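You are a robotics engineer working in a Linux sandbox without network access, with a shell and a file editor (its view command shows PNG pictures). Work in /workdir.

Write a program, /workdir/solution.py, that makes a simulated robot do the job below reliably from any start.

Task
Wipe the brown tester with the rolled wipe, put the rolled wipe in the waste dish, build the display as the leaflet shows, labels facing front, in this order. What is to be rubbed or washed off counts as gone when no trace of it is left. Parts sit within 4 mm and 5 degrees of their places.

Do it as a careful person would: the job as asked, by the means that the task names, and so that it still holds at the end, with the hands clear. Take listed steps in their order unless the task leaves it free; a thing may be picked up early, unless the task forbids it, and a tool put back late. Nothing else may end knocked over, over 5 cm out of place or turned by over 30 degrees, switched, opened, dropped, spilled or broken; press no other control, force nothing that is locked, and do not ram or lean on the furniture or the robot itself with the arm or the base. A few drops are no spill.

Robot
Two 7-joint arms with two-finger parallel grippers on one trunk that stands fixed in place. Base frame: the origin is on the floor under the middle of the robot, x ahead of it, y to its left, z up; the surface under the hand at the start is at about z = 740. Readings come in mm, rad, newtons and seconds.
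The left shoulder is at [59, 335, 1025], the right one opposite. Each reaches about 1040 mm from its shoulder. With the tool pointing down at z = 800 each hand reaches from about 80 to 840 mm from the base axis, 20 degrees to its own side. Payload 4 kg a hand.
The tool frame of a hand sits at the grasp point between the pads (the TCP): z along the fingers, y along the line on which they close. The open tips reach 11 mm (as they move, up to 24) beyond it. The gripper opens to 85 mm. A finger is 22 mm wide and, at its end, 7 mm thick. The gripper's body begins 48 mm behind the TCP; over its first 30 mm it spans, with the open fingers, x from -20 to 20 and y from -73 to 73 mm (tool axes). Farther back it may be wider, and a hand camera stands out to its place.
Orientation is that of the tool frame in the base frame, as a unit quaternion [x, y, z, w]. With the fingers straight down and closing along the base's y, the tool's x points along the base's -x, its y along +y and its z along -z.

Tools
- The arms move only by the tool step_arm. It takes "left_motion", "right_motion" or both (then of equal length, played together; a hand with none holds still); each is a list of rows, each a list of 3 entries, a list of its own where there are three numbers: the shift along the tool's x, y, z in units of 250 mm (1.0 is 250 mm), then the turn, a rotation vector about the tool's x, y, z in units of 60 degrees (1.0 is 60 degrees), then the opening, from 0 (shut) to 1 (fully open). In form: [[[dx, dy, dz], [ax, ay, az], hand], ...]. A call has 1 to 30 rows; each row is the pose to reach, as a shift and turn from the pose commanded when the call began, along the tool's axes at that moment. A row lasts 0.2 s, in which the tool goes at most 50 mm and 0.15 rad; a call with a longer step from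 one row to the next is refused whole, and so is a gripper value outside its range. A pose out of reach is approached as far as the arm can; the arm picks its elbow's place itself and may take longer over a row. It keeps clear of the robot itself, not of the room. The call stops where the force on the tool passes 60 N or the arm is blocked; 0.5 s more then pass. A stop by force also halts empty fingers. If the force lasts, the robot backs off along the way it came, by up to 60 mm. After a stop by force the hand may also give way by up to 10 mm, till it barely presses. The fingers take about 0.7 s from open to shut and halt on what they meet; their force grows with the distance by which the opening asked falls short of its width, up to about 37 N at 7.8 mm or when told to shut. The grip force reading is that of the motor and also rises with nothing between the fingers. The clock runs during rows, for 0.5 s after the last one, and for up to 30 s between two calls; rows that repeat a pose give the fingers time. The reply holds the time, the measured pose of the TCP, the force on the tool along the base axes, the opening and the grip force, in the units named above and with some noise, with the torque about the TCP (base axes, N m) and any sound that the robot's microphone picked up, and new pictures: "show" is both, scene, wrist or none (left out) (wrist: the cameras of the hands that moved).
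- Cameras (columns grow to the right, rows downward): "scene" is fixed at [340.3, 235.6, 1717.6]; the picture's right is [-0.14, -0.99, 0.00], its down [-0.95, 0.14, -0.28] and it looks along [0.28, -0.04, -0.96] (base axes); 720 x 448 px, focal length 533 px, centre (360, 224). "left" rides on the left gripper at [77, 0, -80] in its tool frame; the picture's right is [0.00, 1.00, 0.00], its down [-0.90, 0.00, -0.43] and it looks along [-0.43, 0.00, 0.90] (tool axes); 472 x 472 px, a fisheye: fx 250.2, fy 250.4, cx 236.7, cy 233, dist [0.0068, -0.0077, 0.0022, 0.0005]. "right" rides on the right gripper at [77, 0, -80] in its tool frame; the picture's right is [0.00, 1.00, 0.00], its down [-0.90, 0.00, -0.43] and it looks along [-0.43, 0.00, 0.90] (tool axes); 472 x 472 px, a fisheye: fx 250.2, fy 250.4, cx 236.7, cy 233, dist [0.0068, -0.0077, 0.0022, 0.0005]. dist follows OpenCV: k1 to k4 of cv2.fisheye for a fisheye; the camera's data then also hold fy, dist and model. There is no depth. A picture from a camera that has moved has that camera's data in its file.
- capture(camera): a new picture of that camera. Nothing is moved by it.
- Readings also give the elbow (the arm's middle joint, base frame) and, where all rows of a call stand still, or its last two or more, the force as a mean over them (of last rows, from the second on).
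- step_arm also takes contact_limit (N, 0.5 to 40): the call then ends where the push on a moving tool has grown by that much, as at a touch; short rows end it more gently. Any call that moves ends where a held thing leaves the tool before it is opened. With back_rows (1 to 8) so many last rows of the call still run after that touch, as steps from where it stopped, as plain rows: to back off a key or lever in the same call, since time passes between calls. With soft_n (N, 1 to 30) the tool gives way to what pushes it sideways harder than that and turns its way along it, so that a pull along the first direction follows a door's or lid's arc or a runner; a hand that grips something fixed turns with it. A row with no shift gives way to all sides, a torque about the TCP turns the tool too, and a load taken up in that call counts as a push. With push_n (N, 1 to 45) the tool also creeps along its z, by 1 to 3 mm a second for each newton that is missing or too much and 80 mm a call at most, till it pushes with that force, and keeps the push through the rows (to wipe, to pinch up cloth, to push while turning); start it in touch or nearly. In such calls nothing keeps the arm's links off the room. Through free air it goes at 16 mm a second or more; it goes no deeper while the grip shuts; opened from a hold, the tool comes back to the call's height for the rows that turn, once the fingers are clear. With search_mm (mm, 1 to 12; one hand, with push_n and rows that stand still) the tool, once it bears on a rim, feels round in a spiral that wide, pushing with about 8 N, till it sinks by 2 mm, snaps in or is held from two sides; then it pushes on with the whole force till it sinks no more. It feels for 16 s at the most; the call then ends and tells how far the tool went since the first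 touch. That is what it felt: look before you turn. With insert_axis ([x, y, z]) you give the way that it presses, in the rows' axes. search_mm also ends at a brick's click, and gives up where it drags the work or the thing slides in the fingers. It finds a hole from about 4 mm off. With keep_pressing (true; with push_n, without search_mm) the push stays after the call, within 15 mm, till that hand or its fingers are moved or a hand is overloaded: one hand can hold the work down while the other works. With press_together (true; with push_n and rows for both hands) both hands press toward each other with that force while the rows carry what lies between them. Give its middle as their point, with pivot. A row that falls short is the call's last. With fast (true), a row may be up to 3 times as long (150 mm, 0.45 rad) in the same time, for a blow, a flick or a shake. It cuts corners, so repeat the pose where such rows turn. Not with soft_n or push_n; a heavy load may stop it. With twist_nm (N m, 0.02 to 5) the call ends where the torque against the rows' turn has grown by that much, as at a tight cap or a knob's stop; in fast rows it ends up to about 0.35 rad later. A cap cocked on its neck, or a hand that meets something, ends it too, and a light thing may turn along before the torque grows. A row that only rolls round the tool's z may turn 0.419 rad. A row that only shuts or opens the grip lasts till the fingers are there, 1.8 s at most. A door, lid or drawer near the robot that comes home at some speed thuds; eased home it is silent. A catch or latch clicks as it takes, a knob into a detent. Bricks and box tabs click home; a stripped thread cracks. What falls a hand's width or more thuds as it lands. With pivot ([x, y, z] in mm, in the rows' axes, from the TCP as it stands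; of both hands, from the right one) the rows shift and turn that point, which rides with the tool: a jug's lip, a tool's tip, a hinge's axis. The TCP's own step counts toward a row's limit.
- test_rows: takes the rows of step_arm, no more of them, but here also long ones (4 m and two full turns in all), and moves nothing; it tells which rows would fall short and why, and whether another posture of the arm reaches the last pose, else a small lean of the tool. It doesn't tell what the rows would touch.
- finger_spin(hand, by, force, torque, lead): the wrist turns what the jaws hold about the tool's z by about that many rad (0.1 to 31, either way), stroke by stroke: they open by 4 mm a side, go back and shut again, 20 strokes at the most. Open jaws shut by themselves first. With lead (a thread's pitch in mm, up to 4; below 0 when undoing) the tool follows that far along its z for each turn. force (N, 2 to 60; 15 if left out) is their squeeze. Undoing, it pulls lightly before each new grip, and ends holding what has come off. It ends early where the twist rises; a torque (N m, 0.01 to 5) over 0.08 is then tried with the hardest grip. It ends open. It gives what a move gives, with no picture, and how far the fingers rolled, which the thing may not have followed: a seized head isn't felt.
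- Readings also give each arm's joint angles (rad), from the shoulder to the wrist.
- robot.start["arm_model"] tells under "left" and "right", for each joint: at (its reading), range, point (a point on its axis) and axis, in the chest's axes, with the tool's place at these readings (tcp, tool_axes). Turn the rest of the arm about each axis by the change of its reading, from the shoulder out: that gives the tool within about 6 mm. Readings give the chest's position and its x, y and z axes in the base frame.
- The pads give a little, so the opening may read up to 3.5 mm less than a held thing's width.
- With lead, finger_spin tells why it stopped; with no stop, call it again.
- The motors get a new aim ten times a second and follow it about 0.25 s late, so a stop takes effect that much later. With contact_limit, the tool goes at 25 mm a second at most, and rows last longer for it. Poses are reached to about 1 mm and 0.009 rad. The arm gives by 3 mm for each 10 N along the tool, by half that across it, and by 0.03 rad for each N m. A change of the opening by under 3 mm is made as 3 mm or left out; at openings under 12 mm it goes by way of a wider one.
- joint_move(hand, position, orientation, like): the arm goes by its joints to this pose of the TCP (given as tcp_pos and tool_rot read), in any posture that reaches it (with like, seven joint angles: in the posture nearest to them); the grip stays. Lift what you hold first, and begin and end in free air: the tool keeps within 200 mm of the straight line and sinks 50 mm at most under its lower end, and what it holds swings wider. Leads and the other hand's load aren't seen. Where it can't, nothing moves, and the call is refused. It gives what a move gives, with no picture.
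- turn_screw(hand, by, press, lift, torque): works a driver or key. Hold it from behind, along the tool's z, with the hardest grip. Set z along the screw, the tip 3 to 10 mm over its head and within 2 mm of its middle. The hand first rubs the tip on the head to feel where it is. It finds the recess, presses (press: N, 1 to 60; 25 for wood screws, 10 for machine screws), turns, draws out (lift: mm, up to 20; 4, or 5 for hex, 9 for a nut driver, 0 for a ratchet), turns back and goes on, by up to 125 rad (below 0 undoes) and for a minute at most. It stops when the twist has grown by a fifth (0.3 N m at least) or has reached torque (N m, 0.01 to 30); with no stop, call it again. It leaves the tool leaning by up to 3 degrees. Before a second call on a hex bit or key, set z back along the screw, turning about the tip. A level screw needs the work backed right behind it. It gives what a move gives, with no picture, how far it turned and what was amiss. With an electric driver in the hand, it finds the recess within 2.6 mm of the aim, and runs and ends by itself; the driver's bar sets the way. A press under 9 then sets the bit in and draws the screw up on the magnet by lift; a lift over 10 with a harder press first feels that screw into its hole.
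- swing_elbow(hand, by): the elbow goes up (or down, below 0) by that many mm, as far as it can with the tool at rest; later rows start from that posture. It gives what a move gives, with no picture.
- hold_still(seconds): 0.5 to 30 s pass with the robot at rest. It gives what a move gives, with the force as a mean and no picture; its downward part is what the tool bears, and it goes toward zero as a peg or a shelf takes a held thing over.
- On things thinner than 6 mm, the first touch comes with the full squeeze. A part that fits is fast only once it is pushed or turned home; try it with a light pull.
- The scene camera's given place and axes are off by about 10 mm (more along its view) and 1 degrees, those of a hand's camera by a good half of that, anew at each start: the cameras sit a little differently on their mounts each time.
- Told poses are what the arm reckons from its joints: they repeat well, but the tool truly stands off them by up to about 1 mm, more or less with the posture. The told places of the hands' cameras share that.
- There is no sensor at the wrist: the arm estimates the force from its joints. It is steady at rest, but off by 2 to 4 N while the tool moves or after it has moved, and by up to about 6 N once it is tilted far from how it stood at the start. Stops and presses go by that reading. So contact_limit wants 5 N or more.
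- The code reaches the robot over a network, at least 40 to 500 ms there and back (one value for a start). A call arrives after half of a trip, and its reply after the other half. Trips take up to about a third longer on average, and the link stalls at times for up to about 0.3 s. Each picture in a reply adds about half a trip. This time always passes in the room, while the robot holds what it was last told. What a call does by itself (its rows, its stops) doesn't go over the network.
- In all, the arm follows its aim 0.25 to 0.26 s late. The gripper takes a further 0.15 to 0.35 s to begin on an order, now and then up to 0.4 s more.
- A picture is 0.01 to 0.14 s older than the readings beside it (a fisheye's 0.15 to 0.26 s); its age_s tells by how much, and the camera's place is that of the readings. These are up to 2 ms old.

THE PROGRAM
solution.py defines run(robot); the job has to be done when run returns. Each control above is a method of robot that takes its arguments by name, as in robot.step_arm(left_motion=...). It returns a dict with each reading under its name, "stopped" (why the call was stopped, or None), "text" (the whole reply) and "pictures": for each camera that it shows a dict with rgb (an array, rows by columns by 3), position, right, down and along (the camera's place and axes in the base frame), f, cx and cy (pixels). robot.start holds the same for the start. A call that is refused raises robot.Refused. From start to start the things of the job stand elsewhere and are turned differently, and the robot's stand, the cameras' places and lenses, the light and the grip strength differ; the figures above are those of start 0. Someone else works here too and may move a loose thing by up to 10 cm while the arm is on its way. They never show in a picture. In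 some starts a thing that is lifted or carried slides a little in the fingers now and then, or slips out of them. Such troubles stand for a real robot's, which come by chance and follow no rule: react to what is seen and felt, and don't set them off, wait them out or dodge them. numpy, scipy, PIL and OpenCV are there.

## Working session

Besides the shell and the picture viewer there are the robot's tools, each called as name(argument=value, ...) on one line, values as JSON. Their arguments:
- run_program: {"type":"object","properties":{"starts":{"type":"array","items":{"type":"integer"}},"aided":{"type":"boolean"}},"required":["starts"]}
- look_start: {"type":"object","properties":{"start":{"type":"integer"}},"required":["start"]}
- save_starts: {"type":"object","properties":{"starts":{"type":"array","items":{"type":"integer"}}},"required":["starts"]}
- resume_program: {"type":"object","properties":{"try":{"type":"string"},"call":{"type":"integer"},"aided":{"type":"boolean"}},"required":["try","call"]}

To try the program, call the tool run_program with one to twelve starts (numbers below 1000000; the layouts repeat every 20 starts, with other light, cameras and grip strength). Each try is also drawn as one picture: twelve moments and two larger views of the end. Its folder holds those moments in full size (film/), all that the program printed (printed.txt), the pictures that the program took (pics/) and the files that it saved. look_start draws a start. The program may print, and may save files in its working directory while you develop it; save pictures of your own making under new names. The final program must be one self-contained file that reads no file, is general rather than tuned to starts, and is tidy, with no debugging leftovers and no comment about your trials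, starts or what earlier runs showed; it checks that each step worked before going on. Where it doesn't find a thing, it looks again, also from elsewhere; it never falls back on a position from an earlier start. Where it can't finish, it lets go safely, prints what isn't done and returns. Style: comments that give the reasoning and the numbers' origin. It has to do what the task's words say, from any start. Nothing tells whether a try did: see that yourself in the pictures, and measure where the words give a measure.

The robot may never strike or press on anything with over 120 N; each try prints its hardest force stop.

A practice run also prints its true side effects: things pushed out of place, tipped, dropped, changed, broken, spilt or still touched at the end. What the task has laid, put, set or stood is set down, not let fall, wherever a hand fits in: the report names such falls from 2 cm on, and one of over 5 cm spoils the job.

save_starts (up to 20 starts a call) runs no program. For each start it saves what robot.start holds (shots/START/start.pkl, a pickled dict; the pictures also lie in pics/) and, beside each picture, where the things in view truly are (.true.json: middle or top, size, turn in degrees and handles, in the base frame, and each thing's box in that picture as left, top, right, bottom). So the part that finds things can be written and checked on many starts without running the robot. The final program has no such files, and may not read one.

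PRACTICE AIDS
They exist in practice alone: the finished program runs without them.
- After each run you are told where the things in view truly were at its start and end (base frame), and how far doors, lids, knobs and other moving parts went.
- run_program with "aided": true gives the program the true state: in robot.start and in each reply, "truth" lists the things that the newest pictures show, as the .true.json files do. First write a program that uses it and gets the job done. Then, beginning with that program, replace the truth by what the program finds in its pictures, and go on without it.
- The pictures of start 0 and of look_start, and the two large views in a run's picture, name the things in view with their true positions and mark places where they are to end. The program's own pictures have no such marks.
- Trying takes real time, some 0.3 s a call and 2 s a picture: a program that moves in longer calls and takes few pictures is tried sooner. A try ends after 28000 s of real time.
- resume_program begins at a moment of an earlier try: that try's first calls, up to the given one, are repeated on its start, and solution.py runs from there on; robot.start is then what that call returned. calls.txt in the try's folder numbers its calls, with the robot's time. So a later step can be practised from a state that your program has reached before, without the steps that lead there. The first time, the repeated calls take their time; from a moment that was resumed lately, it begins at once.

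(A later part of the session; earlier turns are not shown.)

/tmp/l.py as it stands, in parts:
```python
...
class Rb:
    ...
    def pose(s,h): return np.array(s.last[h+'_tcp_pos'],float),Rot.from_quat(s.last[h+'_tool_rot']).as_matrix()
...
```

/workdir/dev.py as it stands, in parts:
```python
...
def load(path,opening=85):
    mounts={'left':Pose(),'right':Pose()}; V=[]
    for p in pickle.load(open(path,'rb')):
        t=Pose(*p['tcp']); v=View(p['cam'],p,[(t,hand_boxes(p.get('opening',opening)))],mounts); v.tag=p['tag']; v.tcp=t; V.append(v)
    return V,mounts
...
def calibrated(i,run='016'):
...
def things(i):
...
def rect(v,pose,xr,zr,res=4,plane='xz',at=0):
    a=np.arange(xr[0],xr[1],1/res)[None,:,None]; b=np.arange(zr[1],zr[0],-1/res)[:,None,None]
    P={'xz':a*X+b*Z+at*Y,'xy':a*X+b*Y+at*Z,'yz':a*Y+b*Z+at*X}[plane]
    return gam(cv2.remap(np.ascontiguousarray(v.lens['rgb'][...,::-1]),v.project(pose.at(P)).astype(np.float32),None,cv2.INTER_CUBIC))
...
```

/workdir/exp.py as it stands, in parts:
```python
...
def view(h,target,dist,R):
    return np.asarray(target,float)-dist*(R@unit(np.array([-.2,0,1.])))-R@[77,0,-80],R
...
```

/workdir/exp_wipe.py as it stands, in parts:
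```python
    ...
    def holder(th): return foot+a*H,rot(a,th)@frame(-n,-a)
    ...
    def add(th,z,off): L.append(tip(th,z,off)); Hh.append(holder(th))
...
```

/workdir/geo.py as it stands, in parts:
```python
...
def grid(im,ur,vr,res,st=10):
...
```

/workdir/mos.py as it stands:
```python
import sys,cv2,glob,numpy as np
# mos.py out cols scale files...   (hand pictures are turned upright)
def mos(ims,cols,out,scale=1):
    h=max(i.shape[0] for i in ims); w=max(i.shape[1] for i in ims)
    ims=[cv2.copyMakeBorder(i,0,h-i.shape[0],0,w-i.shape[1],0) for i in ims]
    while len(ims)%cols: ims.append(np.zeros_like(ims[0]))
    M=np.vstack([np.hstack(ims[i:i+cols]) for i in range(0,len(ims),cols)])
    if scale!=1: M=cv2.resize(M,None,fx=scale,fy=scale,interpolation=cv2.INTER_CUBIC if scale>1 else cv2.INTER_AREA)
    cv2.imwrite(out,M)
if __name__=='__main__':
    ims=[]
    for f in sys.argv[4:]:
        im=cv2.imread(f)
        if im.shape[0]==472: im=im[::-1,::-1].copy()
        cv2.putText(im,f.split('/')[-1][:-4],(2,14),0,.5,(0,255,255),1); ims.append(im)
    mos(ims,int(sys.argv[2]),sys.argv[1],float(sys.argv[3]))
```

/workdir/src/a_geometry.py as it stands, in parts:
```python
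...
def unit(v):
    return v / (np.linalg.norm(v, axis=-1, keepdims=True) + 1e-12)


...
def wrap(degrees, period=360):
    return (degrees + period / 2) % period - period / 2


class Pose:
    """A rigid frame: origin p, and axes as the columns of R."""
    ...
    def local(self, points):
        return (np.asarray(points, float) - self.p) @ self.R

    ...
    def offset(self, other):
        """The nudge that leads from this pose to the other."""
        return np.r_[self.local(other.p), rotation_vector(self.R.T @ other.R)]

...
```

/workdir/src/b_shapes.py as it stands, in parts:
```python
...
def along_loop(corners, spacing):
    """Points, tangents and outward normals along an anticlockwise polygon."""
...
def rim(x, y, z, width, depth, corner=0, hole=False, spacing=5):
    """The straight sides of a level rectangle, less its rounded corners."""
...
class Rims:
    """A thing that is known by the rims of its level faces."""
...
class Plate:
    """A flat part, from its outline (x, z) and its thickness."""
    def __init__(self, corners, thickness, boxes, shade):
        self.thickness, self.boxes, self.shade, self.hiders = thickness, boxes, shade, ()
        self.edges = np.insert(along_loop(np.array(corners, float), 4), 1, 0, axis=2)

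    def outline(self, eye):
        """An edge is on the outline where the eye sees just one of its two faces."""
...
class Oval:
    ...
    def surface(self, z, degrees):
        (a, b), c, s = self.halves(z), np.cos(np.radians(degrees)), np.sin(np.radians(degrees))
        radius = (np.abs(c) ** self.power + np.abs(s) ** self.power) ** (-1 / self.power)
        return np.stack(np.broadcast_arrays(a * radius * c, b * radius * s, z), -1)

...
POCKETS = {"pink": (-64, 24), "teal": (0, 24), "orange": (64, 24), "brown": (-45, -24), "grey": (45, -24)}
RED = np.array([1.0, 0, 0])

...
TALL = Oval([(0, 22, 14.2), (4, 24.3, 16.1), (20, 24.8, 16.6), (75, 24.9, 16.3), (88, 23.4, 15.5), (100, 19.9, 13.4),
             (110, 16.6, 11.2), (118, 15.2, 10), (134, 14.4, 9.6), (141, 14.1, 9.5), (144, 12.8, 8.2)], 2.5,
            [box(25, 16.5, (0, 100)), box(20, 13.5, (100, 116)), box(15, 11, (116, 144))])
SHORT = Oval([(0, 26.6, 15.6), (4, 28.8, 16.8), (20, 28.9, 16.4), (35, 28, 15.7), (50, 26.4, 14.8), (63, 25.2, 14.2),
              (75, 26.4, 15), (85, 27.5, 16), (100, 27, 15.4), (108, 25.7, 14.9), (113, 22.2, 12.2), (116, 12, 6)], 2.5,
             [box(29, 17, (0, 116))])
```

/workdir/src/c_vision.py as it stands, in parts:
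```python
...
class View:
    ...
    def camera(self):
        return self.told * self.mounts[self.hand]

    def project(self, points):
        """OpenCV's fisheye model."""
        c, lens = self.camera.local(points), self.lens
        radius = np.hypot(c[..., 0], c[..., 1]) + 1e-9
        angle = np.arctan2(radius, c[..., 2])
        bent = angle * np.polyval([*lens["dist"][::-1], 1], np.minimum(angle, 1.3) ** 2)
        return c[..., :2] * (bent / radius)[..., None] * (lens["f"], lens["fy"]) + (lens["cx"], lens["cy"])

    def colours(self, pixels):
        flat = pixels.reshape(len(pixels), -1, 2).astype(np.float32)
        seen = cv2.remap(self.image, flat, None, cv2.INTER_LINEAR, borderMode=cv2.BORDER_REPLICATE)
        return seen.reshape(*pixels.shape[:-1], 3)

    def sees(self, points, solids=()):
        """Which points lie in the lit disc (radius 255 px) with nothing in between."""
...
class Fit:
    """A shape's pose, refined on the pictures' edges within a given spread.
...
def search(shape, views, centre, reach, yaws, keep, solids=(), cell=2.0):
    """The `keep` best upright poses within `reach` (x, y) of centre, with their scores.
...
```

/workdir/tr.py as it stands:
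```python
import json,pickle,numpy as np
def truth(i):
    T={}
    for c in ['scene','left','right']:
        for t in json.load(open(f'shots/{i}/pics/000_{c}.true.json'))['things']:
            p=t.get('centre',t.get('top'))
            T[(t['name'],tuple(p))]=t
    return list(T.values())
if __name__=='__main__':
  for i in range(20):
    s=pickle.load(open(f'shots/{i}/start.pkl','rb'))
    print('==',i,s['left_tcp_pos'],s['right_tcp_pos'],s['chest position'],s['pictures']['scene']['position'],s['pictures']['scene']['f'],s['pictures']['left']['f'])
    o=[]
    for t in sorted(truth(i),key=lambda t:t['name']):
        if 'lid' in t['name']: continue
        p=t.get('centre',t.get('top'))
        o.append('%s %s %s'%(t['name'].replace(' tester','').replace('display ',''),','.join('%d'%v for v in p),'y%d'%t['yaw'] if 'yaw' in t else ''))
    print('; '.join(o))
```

View /workdir/v/a.png

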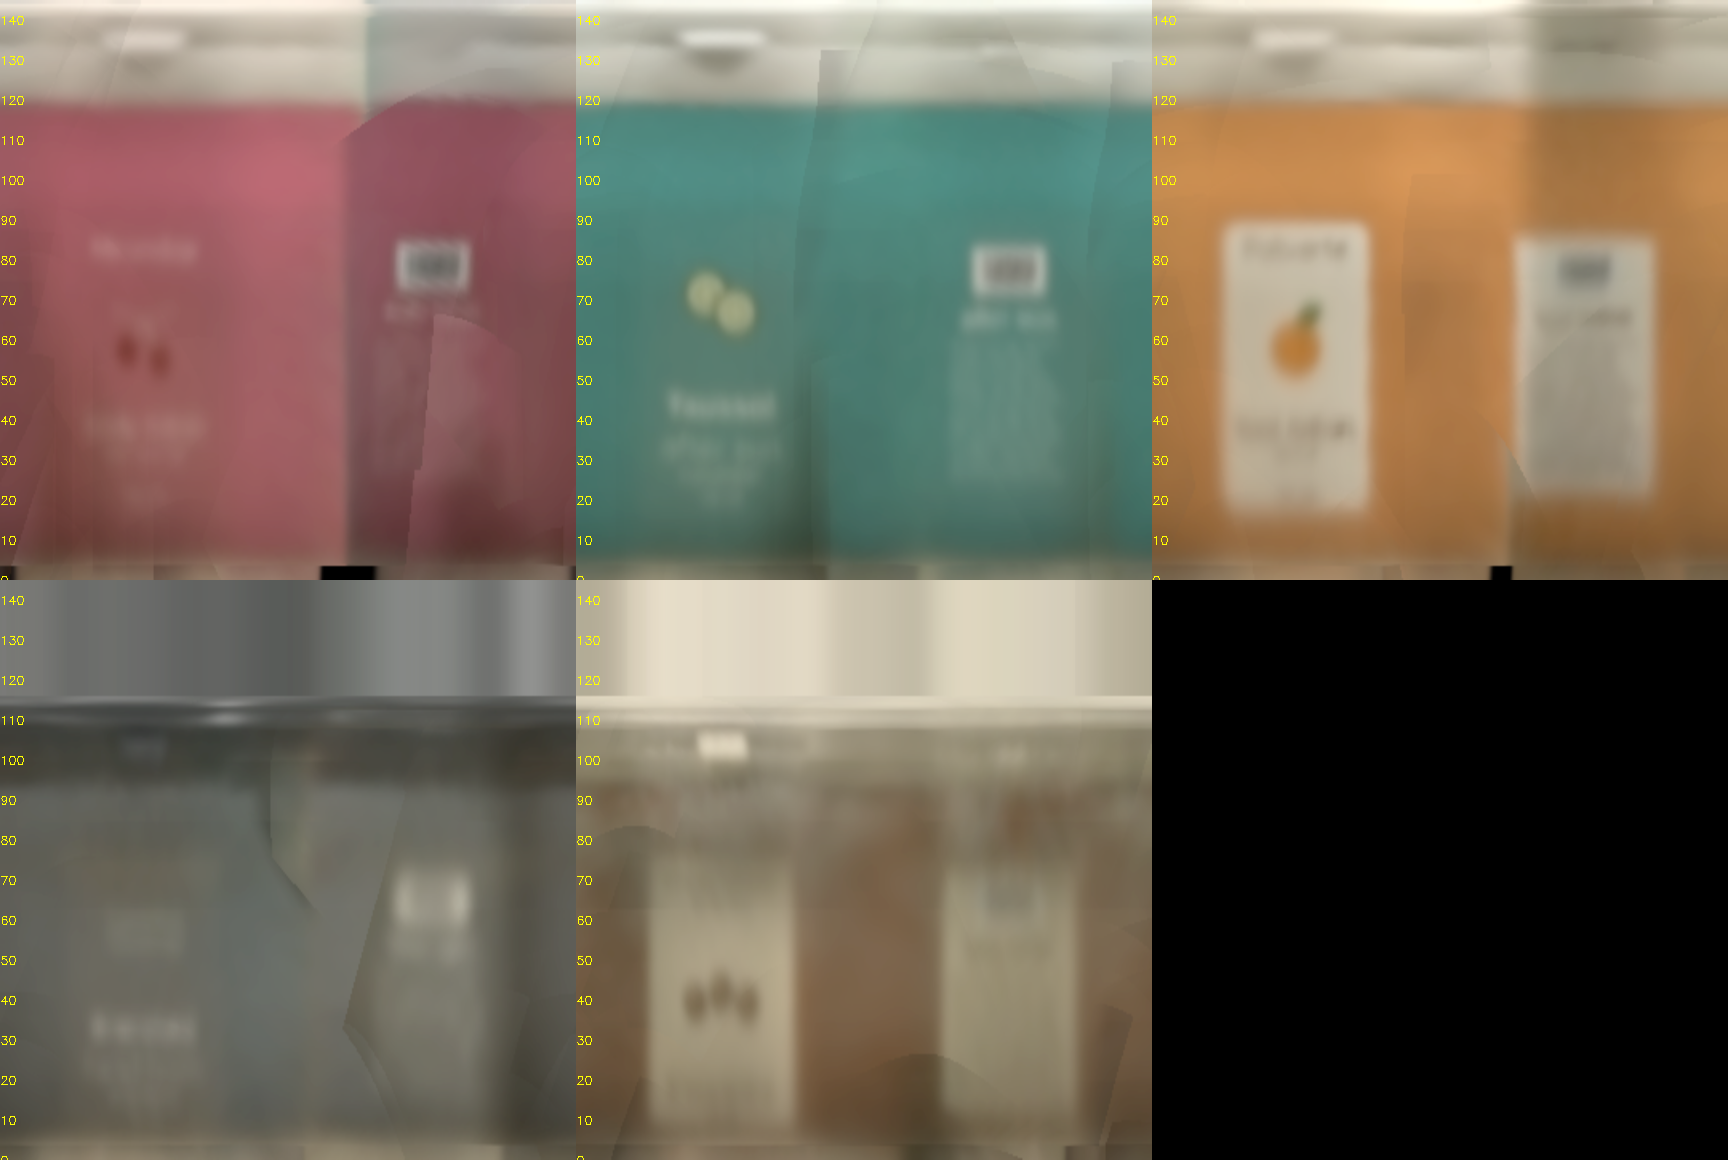

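```bash
cd /workdir
python3 - <<'E'
import json,glob
names={}
for f in glob.glob('/workdir/shots/*/pics/*.true.json'):
    for t in json.load(open(f))['things']:
        if not any(k in t['name'] for k in('tester','cheek','header','rail','wipe','dish','base')): names.setdefault(t['name'],set()).add((f.split('/')[3],str({k:v for k,v in t.items() if k not in('box','name')})))
for n,v in names.items():
    print(n,len(v)); [print('  ',x) for x in sorted(v)[:4]]
E
cat exp_wipe.py; cat > t9.py <<'E'
from dev import *
ims=[]
for i in (1,2,5,9):
    V=calibrated(i)
    # leaflet: look along y from a side view, rectified on table plane
    v=V[7]; ims.append(grid(rect(V[2],Pose(),(700,1100),(-350,450),1,'xy',740),(700,1100),(-350,450),1,50))
mos(ims,4,'v/a.png')
E
python3 t9.py
```

```text
parts board 6
   ('100', "{'centre': [661.0, 516.0, 751.0], 'size': [256.0, 256.0, 22.0], 'yaw': -66.0, 'tilt': 0, 'foot_top_z': [740.0, 762.0]}")
   ('14', "{'centre': [641.0, 363.0, 751.0], 'size': [256.0, 256.0, 22.0], 'yaw': -83.0, 'tilt': 0, 'foot_top_z': [740.0, 762.0]}")
   ('18', "{'centre': [651.0, 371.0, 751.0], 'size': [256.0, 256.0, 22.0], 'yaw': -87.0, 'tilt': 0, 'foot_top_z': [740.0, 762.0]}")
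   ('19', "{'centre': [605.0, 313.0, 751.0], 'size': [256.0, 256.0, 22.0], 'yaw': -97.0, 'tilt': 0, 'foot_top_z': [740.0, 762.0]}")
AL=30
PZ=[-5,0,5,15,25,45,63,75,85,120]; PA=[27,28,29.3,29.5,28.7,25.7,23.5,25,27.3,27.3]
def support(th,z):
    a=np.interp(z,PZ,PA); b=a*.58; t=np.radians(th)
    return (abs(b*np.cos(t))**1.6+abs(a*np.sin(t))**1.6)**(1/1.6)
def wiper(n,e,al=AL):
    c,s=np.cos(np.radians(al)),np.sin(np.radians(al)); R=frame(c*e-s*n,c*n+s*e)
    return R,R@np.array([-11,0,24.])          # leading fingertip corner
def run(robot):
    b=Rb(robot)
    try: go(b,robot)
    finally: b.save()
def go(b,robot):
    V={4789:0,3424:1,5473:2,3354:3,5049:4,5505:5,3347:6,4761:7}[round(robot.start['left_tcp_pos'][0]*10)]
    lid,dl,passes,d,deep=[(0,0,12,1,.2),(0,0,10,0,.2),(4,1.5,8,.5,.2),(8,1.5,6,.5,.3),(16,1.5,10,1.5,.2),(8,-1,8,0,0),(16,0,8,1,.3),(12,4,10,1,0)][V]
    psi=45; S=np.array([510,110,740.]); H=116
    Rt=down(psi+180); Rs=down(psi,80)@rot(Z,180)
    b.jm('left',[450,400,1000],down(90,-30))
    b.jm('right',[528,-33,940],down(-90)); b.move('right',[528,-33,748+H],step=20,op=75,hold=2); print(b.grip('right',0))
    b.play({'right':b.through('right',[([528,-33,930],None),(S+Z*190,Rt),(S+Z*(H+10),Rt)],30)}); b.move('right',S+Z*H,step=5,hold=1); b.grip('right',85)
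    b.play({'right':b.through('right',[(S+Z*230,Rt),([350,-330,1020],Rt)])})
    R,c=wiper(-Z,-Y); P=np.array([497,-146,755.])-c
    b.jm('left',[480,150,1050],R); b.move('left',P-R[:,2]*120,op=38); b.move('left',P,step=30,hold=1); t0=b.last['time']; print('wipe',b.grip('left',0))
    Rl,cl=wiper(-Z,rot(Z,psi)@-X); wait=S+[70,170,200]
    b.play({'left':b.through('left',[(P-R[:,2]*130,R),([480,0,960],R),(wait,Rl)])})
    if lid:
        G=S+Z*72
        b.jm('right',G-Rs[:,2]*60+Z*170,Rs,np.array([.32,1.1,-.7,2.2,0.17,-1.3,.6])); b.move('right',G-Rs[:,2]*60); b.move('right',G,step=20,hold=1); print('side',b.grip('right',0))
        u=Rl[:,1]; top=S+Z*(117+dl)-cl
        P=b.through('left',[(top+Z*40,Rl),(top+Z*12,Rl),(top+Z*2,Rl)],35)
        for k in range(lid): P+=[(top+u*20*(-1)**k-Z*1.5,Rl)]*2
        r=b.play({'left':P+[(top,Rl)]*2}); print('lid',r['left_ft_force'],r['right_ft_force'],r['left_opening']); b.snap('right')
        b.play({'left':b.through('left',[(top+Z*40,Rl),(wait,Rl)])}); b.snap('right')
        b.grip('right',85); b.move('right',G-Rs[:,2]*60); b.move('right',G-Rs[:,2]*40+Z*160)
    T=rot(Z,psi-90)@rot(X,50); a=T@Z; n0=T@-Y; T=T@rot(Z,-15); n=T@-Y; e=T@X
    Rt=down(psi)@rot(Z,180)
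    b.jm('right',S+Z*220,Rt,np.array([.5,1.03,-.74,.99,.63,1.32,-.33])); b.move('right',S+Z*H,step=20,hold=2); print('top',b.grip('right',0),b.last['right_joint angles'])
    foot=np.array([540,130,800.])
    def holder(th): return foot+a*H,rot(a,th)@frame(-n,-a)
    Rw,cw=wiper(n,e)
    def tip(th,z,off): return foot+a*z-n*(support(th,z)+off)-cw,Rw
    b.play({'right':b.through('right',[(S+Z*(H+70),None),holder(0)]),'left':b.through('left',[(wait+[30,30,0],None),tip(0,50,110)])}); print(b.last['right_joint angles'])
    L=[];Hh=[]
    def add(th,z,off): L.append(tip(th,z,off)); Hh.append(holder(th))
    add(0,50,70); add(0,50,35); add(0,50,10)
    for th in [0,90,180,270]:
        wide=th%180==0; hi=100 if wide else 86
        zs=[0,0,32,64,hi,hi]
        if th: 
            for t in np.linspace(th-90,th,5)[1:]: add(t,4,d+1.5)
        else: add(0,4,d+2)
        for k in range(passes):
            for z in (zs[2:] if k%2==0 else zs[-3::-1]): add(th,z,d-(deep*k*(116-z)/116 if wide else 0))
            if k==0 and not wide:
                for j in range(passes//3):
                    for t in [15,30,10,-10,-30,-15,0]: add(th+t,86,d)
    add(270,10,20); add(270,10,50)
    print('rows',len(L)); t1=b.last['time']
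    r=b.play({'left':L,'right':Hh}); print('rub time',b.last['time']-t1,r['left_opening'],r['right_opening'],r['right_joint angles'])
    R,c=wiper(-Z,rot(Z,24)@-Y); P=np.array([591,452,760.])-c
    b.play({'left':b.through('left',[(b.cmd['left'][0]+Z*70,None),(P+Z*170,R)])+[(P+Z*z,R) for z in (125,80,45,20,0)]}); b.grip('left',35); b.move('left',P+Z*170); print('cloth time',b.last['time']-t0); b.snap('left')
    C=foot+a*55; b.open['left']=85; Rv=frame(e,n)@rot(Y,25.4); b.move('left',C-n*140-Rv@np.array([77,0,-80])-e*20,Rv)
    for k in range(7):
        b.move('right',*holder(270-45*k)); b.snap('left')
    b.move('left',wait+[0,150,50]); b.play({'right':b.through('right',[(S+Z*(H+70),Rt),(S+Z*(H+10),Rt)])}); b.snap('right'); b.move('right',S+Z*H,step=5,hold=1); b.grip('right',85); b.move('right',S+Z*170); b.snap('right')
```

View /workdir/v/a.png

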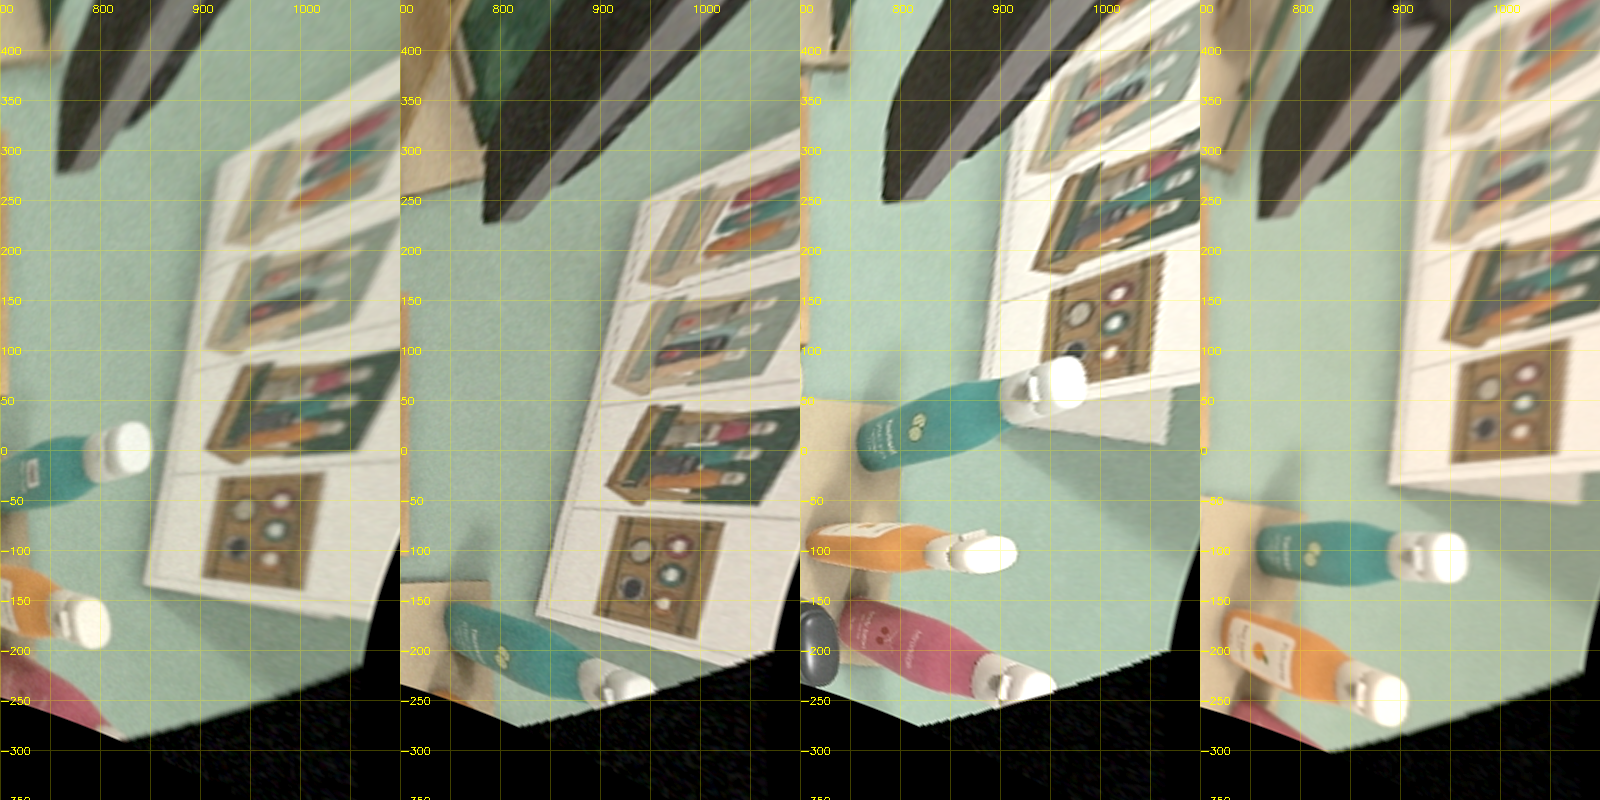

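```bash
cd /workdir && python3 - <<'E'
s=open('src/b_shapes.py').read()
s=s.replace('''        self.edges = np.insert(along_loop(np.array(corners, float), 4), 1, 0, axis=2)
''','''        edges = np.insert(along_loop(np.array(corners, float), 4), 1, 0, axis=2)
        self.edges = edges[:, edges[0, :, 2] > 1]  # holders and slots hide the lower edge
''')
s=s.replace("RED = np.array([1.0, 0, 0])","RED, GREEN, BLUE = np.eye(3)")
s+='''CHEEK = Plate([(-62, 0), (62, 0), (62, 125), (34.5, 125), (-30, 45), (-62, 45)], 6,
              [box((-62, -30), 3, (0, 45)), box((-30, 2), 3, (0, 85)), box((2, 62), 3, (0, 125))], None)
HEADER = Plate([(-122, 0), (122, 0), (122, 115), (-122, 115)], 4, [box(122, 2, (0, 115))], -RED)
RAIL = Plate([(-122, 0), (122, 0), (122, 32), (-122, 32)], 4, [box(122, 2, (0, 32))], -RED)
DISH = Rims([rim(0, 0, 26.5, 159, 68.5, 12)], [box(80, 35, (0, 28))], None)
WIPE = Rims([rim(0, 0, 10, 105, 25, 0, spacing=3)], [box(53, 14, (0, 20))], BLUE)
'''
open('src/b_shapes.py','w').write(s)
E
cat > t10.py <<'E'
from dev import *
k=np.array([1,1,1,57.3,57.3,57.3])
K=dict(header=(HEADER,'left',2,[4,4,.3,4,.1,2],['header']),rail=(RAIL,'left',2,[4,4,.3,1,.1,2],['rail']),cheek=(CHEEK,'left',5,[4,4,.3,1,.1,4],['cheek','cheek2']),dish=(DISH,'left',4,[4,4,.1,.1,.1,4],['dish']),
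 tall=(TALL,'right',15,[3,3,.3,.1,.1,10],['pink','teal','orange']),short=(SHORT,'right',10,[3,3,.3,.1,.1,10],['grey','brown']),wipe=(WIPE,'right',5,[4,4,.1,.1,.1,5],['wipe']))
for n in sys.argv[1:]:
  sh,h,st,sp,names=K[n]
  for i in range(1,11):
    V=[v for v in calibrated(i) if v.hand==h and v.tag=='survey']; T=things(i); t=time.time()
    c=search(sh,V,(650,430 if h=='left' else -180,748),(190,260),np.arange(0,360 if n=='cheek' else 180,st),8); t1=time.time()-t; o=[]
    for g,s in c:
        f=Fit(sh,g,V,sp); e=min((T[m].offset(f.pose)*k for m in names if m in T),key=lambda e:np.hypot(*e[:2])); ok=np.hypot(*e[:2])<8
        if ok:
            m=min([m for m in names if m in T],key=lambda m:np.linalg.norm(T[m].p-f.pose.p)); o.append('*%.2f/%.2f(%.1f,%.1f,%.1f)'%(s,f.support,e[0],e[1],wrap(f.pose.yaw-T[m].yaw,360 if n=='cheek' else 180)))
        else: o.append('%.2f/%.2f'%(s,f.support))
    print(n,i,'%.1f %.1f'%(t1,time.time()-t),' '.join(o[:6]))
E
python3 t10.py header rail cheek dish > v/o1.txt & python3 t10.py tall short wipe > v/o2.txt; wait; cat v/o1.txt v/o2.txt | awk '{$3="";print}'
```

```text
header 1  0.5 *0.28/0.76(-0.2,4.9,0.3) 0.26/0.44 0.13/0.18 0.12/0.17 0.12/0.18 0.12/0.20
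header 2  0.5 *0.31/0.84(1.5,4.1,-0.4) 0.15/0.27 0.14/0.10 0.14/0.21 0.14/0.13 0.13/0.15
header 3  0.6 *0.29/0.77(0.2,5.2,0.1) 0.17/0.19 0.15/0.15 0.15/0.21 0.15/0.29 0.15/0.14
header 4  0.6 *0.30/0.92(0.3,3.7,-0.4) 0.16/0.17 0.15/0.23 0.15/0.18 0.15/0.27 0.15/0.12
header 5  0.5 *0.28/0.90(-0.3,4.3,-0.1) 0.14/0.17 0.13/0.18 0.13/0.12 0.13/0.10 0.13/0.25
header 6  0.5 *0.31/0.72(0.2,5.4,-0.5) 0.16/0.21 0.15/0.20 0.15/0.15 0.14/0.11 0.14/0.12
header 7  0.5 *0.28/0.69(0.4,5.6,-0.4) 0.25/0.33 0.23/0.33 0.21/0.28 0.16/0.28 0.15/0.19
header 8  0.5 *0.28/0.70(1.0,5.6,0.5) 0.23/0.32 0.16/0.20 0.14/0.17 0.14/0.28 0.14/0.15
header 9  0.5 *0.28/0.91(0.7,4.0,-0.2) 0.10/0.24 0.10/0.13 0.09/0.10 0.09/0.14 0.09/0.20
header 10  0.5 *0.31/0.76(0.1,5.4,-0.0) 0.14/0.14 0.13/0.19 0.13/0.16 0.13/0.17 0.13/0.14
rail 1  0.5 0.34/0.50 *0.30/0.74(-0.1,-0.2,0.3) 0.29/0.56 0.26/0.47 0.24/0.42 0.23/0.42
rail 2  0.6 *0.26/0.73(0.6,1.2,-0.5) 0.19/0.38 0.12/0.39 0.12/0.21 0.12/0.26 0.11/0.29
rail 3  0.5 *0.38/0.77(0.5,0.2,0.1) 0.24/0.38 0.23/0.38 0.23/0.42 0.21/0.36 0.21/0.34
rail 4  0.7 *0.40/0.75(0.0,0.0,-0.6) 0.22/0.38 0.22/0.40 0.21/0.35 0.21/0.42 0.21/0.35
rail 5  0.5 *0.37/0.77(-0.8,0.6,-0.1) 0.35/0.57 0.25/0.39 0.21/0.37 0.21/0.44 0.20/0.51
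rail 6  0.6 *0.35/0.63(1.2,-1.6,-1.4) 0.20/0.36 0.19/0.36 0.19/0.34 0.18/0.39 0.17/0.39
rail 7  0.5 *0.33/0.71(0.7,-0.2,-0.4) 0.32/0.56 0.25/0.46 0.24/0.46 0.24/0.40 0.23/0.44
rail 8  0.6 0.35/0.59 *0.34/0.74(0.9,-0.2,0.4) 0.32/0.43 0.24/0.39 0.24/0.40 0.23/0.40
rail 9  0.5 0.28/0.36 *0.24/0.72(-0.2,0.3,-0.2) *0.24/0.72(-0.1,0.2,-0.2) 0.18/0.25 0.15/0.29 0.15/0.29
rail 10  0.5 *0.40/0.65(-0.1,-0.3,-0.7) 0.39/0.52 0.30/0.38 0.30/0.43 0.22/0.37 0.22/0.39
cheek 1  0.7 0.39/0.29 0.39/0.32 0.37/0.28 0.36/0.40 0.36/0.32 0.35/0.38
cheek 2  0.8 0.39/0.30 *0.39/0.65(0.9,0.6,-0.4) 0.38/0.28 0.37/0.27 0.37/0.24 *0.36/0.73(0.9,0.7,-0.5)
cheek 3  0.7 0.41/0.30 0.41/0.34 0.40/0.38 0.39/0.25 0.38/0.29 *0.37/0.75(0.6,0.2,0.3)
cheek 4  0.8 0.40/0.28 0.40/0.31 0.39/0.29 0.39/0.40 0.39/0.28 0.37/0.34
cheek 5  0.9 0.43/0.28 0.42/0.30 0.38/0.24 0.38/0.36 *0.38/0.67(0.1,0.0,0.0) 0.37/0.37
cheek 6  0.7 0.41/0.29 0.40/0.32 0.39/0.29 0.38/0.28 0.37/0.26 *0.37/0.77(0.5,1.3,-0.5)
cheek 7  0.7 0.40/0.30 0.39/0.29 0.39/0.30 0.38/0.23 0.37/0.28 0.36/0.30
cheek 8  0.7 0.39/0.29 0.39/0.37 0.38/0.30 0.37/0.28 *0.37/0.76(0.3,0.3,0.2) 0.37/0.40
cheek 9  0.7 0.41/0.29 0.34/0.24 0.34/0.32 *0.33/0.80(0.1,0.5,-0.2) 0.32/0.24 0.32/0.28
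cheek 10  0.7 0.43/0.36 *0.42/0.78(0.9,0.0,0.1) 0.39/0.27 0.38/0.41 0.38/0.29 0.38/0.31
tall 1  0.6 *0.48/0.64(-0.5,-0.2,-0.5) *0.47/0.66(0.2,0.3,-2.2) *0.40/0.63(-0.1,-0.2,1.2) 0.16/0.15 0.16/0.15 0.15/0.17
tall 2  0.7 *0.46/0.71(0.2,-0.6,-1.6) *0.44/0.78(-0.3,-0.4,-1.7) *0.30/0.76(0.1,-1.1,-1.8) 0.18/0.16 0.18/0.22 0.18/0.23
tall 3  0.6 *0.47/0.70(-0.3,0.4,1.1) *0.42/0.74(0.2,0.3,-1.2) *0.37/0.73(-0.1,0.8,1.2) 0.19/0.28 0.19/0.30 0.18/0.17
tall 4  0.8 *0.44/0.65(-0.8,0.3,-0.7) *0.40/0.74(-0.4,-0.2,-2.3) *0.36/0.73(-1.1,1.0,0.0) 0.17/0.25 0.16/0.17 0.16/0.17
tall 5  0.8 *0.51/0.68(0.2,0.2,1.4) *0.49/0.74(-0.3,-0.3,-0.5) *0.47/0.80(-0.4,0.2,-0.4) 0.20/0.31 0.17/0.25 0.17/0.29
tall 6  0.6 *0.47/0.67(0.1,0.5,0.1) *0.42/0.69(-0.1,0.0,-0.1) *0.36/0.70(0.2,-0.0,0.4) 0.18/0.27 0.17/0.18 0.16/0.26
tall 7  0.8 *0.44/0.65(-0.1,0.7,-1.7) *0.43/0.65(0.2,0.4,-0.2) *0.36/0.66(-0.4,-0.1,1.3) 0.18/0.17 0.17/0.27 0.16/0.11
tall 8  0.6 *0.46/0.72(-0.3,-0.6,-0.3) *0.45/0.72(-0.7,0.4,0.9) *0.34/0.73(0.7,0.3,-0.6) 0.21/0.23 0.18/0.21 0.17/0.19
tall 9  0.6 *0.50/0.72(0.0,0.2,-0.7) *0.49/0.71(-0.2,-0.3,0.7) *0.45/0.69(-0.2,-0.6,-0.6) 0.19/0.20 0.17/0.11 0.17/0.17
tall 10  0.7 *0.45/0.63(-0.9,0.3,0.3) *0.45/0.63(-0.4,-0.6,-0.9) *0.41/0.63(0.4,0.7,-2.1) 0.18/0.16 0.16/0.22 0.16/0.15
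short 1  0.6 *0.41/0.72(-0.2,-0.3,-0.5) *0.34/0.55(-0.1,-0.2,-0.3) 0.21/0.16 0.17/0.19 0.16/0.35 0.16/0.12
short 2  0.5 *0.38/0.64(-0.6,-0.4,-1.4) *0.35/0.81(0.5,0.1,-0.8) 0.19/0.18 0.18/0.19 0.18/0.39 0.17/0.23
short 3  0.6 *0.38/0.60(0.2,0.3,-1.3) *0.35/0.80(0.8,0.7,0.5) 0.18/0.16 0.17/0.20 0.17/0.20 0.16/0.19
short 4  0.5 *0.36/0.61(0.3,0.9,0.9) *0.35/0.74(0.2,1.4,-0.7) 0.21/0.18 0.18/0.21 0.17/0.13 0.17/0.18
short 5  0.5 *0.38/0.59(0.4,-0.3,-0.0) *0.37/0.82(0.5,-0.4,0.2) 0.20/0.21 0.18/0.23 0.16/0.29 0.15/0.22
short 6  0.6 *0.38/0.65(0.8,0.4,-0.8) *0.36/0.78(0.5,0.1,-0.3) 0.19/0.12 0.18/0.18 0.18/0.18 0.17/0.24
short 7  0.7 *0.36/0.77(0.2,1.1,-0.4) *0.35/0.60(-0.5,0.0,0.5) 0.20/0.17 0.17/0.20 0.17/0.21 0.17/0.22
short 8  0.8 *0.35/0.64(0.1,0.7,0.2) *0.34/0.79(0.1,0.6,-0.3) 0.19/0.28 0.18/0.29 0.17/0.24 0.17/0.19
short 9  0.6 *0.38/0.75(0.1,-0.0,0.1) *0.35/0.51(-0.6,-0.6,-1.5) 0.16/0.31 0.16/0.09 0.16/0.16 0.15/0.14
short 10  0.6 *0.39/0.50(-0.1,0.8,-0.9) *0.38/0.72(0.7,-0.3,1.7) 0.22/0.18 0.18/0.12 0.17/0.15 0.16/0.19
wipe 1  0.4 *0.42/0.57(-2.0,-1.4,5.1) 0.21/0.41 0.18/0.22 0.18/0.22 0.17/0.33 0.17/0.29
wipe 2  0.5 *0.46/0.61(0.5,-1.1,6.6) 0.25/0.42 0.25/0.43 0.25/0.36 0.24/0.38 0.24/0.40
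wipe 3  0.4 *0.45/0.58(1.2,-0.0,8.0) 0.24/0.42 0.24/0.36 0.23/0.39 0.23/0.39 0.23/0.36
wipe 4  0.4 *0.42/0.54(1.4,0.4,7.5) 0.24/0.39 0.24/0.39 0.22/0.34 0.22/0.35 0.22/0.36
wipe 5  0.4 *0.44/0.62(-4.2,-2.1,7.8) 0.18/0.25 0.17/0.21 0.16/0.22 0.16/0.22 0.16/0.22
wipe 6  0.4 *0.41/0.64(1.5,-0.7,6.8) 0.24/0.39 0.24/0.40 0.23/0.36 0.23/0.35 0.23/0.38
wipe 7  0.4 *0.42/0.61(1.1,-0.4,7.0) 0.25/0.41 0.23/0.40 0.23/0.37 0.23/0.34 0.22/0.38
wipe 8  0.4 *0.42/0.63(1.6,-0.5,8.2) 0.26/0.42 0.26/0.41 0.24/0.41 0.24/0.39 0.23/0.36
wipe 9  0.4 *0.44/0.57(-2.3,-0.8,9.0) 0.21/0.36 0.20/0.40 0.20/0.39 0.20/0.38 0.19/0.33
wipe 10  0.4 *0.38/0.51(-1.8,-1.6,7.4) 0.19/0.35 0.18/0.32 0.18/0.22 0.18/0.33 0.17/0.33Traceback (most recent call last):
  File "/workdir/t10.py", line 11, in <module>
    f=Fit(sh,g,V,sp); e=min((T[m].offset(f.pose)*k for m in names if m in T),key=lambda e:np.hypot(*e[:2])); ok=np.hypot(*e[:2])<8
                        ~~~^^^^^^^^^^^^^^^^^^^^^^^^^^^^^^^^^^^^^^^^^^^^^^^^^^^^^^^^^^^^^^^^^^^^^^^^^^^^^^^^
ValueError: min() iterable argument is empty
```

```bash
cd /workdir && cat >> src/c_vision.py <<'E'


def skin_colour(shape, pose, view, heights, angles, solids):
    """The mean colour of a patch of a bottle, and how well the picture shows it (0 to 1)."""
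    z, a = np.array(heights, float)[:, None], np.array(angles, float)
    points = shape.surface(z, a)
    normals = unit(np.cross(shape.surface(z, a + 1) - points, points - shape.surface(z - 1, a)))
    eye = pose.local(view.camera.p) - points
    facing = (unit(eye) * normals).sum(-1) * view.sees(pose.at(points), solids)
    sharpness = np.clip(facing * 250 / np.linalg.norm(eye, axis=-1), 0, 1) * (facing > 0.2)
    weights = sharpness[..., None] + 1e-9
    return (view.colours(view.project(pose.at(points))) * weights).sum((0, 1)) / weights.sum(), sharpness.mean()
E
cat > t11.py <<'E'
from dev import *
import colorsys
SH=dict(pink=TALL,teal=TALL,orange=TALL,grey=SHORT,brown=SHORT)
MARK=dict(pink=(1,(74,78,82),(-21,-17,17,21),(91,94)),teal=(0,(79,81,83),(-21,-17,17,21),(91,94)),orange=(2,(55,58,61),(-6,0,6),(44,46)),grey=(1,(66,68,70),(-19,-15,15,19),(78,82)),brown=(2,(38,40,42),(-18,0,18),(52,55)))
R={n:{0:[],1:[]} for n in SH}; I={n:[] for n in SH}
for i in range(1,11):
    V=[v for v in calibrated(i) if v.hand=='right']; T=things(i)
    for n,sh in SH.items():
        sol=[(T[m],SH[m].boxes) for m in SH if m!=n]; pose=Fit(sh,T[n],V[:6],[3,3,.3,.05,.05,5],sol).pose
        c=[skin_colour(sh,pose,v,(100,105,110) if sh is TALL else (112,114),range(0,360,20),sol) for v in V[:6]]
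        col=sum(a*w for a,w in c)/sum(w for a,w in c); I[n].append(colorsys.rgb_to_hsv(*col)[0]*360 if sh is TALL else col.mean()/np.mean([np.median(v.image[50:250,100:370]) for v in V[:6]]))
        ch,zs,an,ref=MARK[n]
        for side in(0,1):
            for v in V:
                a=np.array(an)+(270,90)[side]; m,w=skin_colour(sh,pose,v,zs,a,sol); r,w2=skin_colour(sh,pose,v,ref,a,sol)
                if min(w,w2)>.2: R[n][side].append((np.log(m[ch]/r[ch]),min(w,w2)))
for n in SH:
    print(n,'id',np.round([min(I[n]),max(I[n])],2))
    for s in(0,1):
        a=np.array(R[n][s]).reshape(-1,2); print('  side',s,len(a),np.percentile(a[:,0],[0,10,50,90,100]) if len(a) else '', np.percentile(a[a[:,1]>.35,0],[0,50,100]) if (a[:,1]>.35).any() else '',(a[:,1]>.35).sum())
E
python3 t11.py
```

```text
pink id [350.12 356.29]
  side 0 29 [0.04 0.06 0.12 0.17 0.26] [0.04 0.12 0.17] 18
  side 1 3 [0.66 0.68 0.76 0.79 0.79] [0.79 0.79 0.79] 1
teal id [165.1  174.03]
  side 0 25 [0.02 0.05 0.1  0.2  0.25] [0.02 0.09 0.2 ] 19
  side 1 19 [0.61 0.72 0.89 1.03 1.14] [0.74 0.9  1.14] 15
orange id [25.53 28.26]
  side 0 28 [-1.59 -1.31 -1.07 -0.59 -0.53] [-1.59 -1.17 -1.04] 14
  side 1 7 [0.05 0.05 0.08 0.11 0.12] [0.05 0.07 0.09] 2
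grey id [0.38 0.45]
  side 0 9 [0.05 0.05 0.12 0.16 0.19] [0.07 0.07 0.07] 1
  side 1 2 [0.47 0.48 0.52 0.55 0.56] [0.47 0.52 0.56] 2
brown id [1.28 1.34]
  side 0 18 [-0.67 -0.61 -0.44 -0.29 -0.22] [-0.67 -0.59 -0.49] 5
  side 1 6 [-0.04 -0.03 -0.02  0.02  0.02] [0.01 0.01 0.01] 1
```

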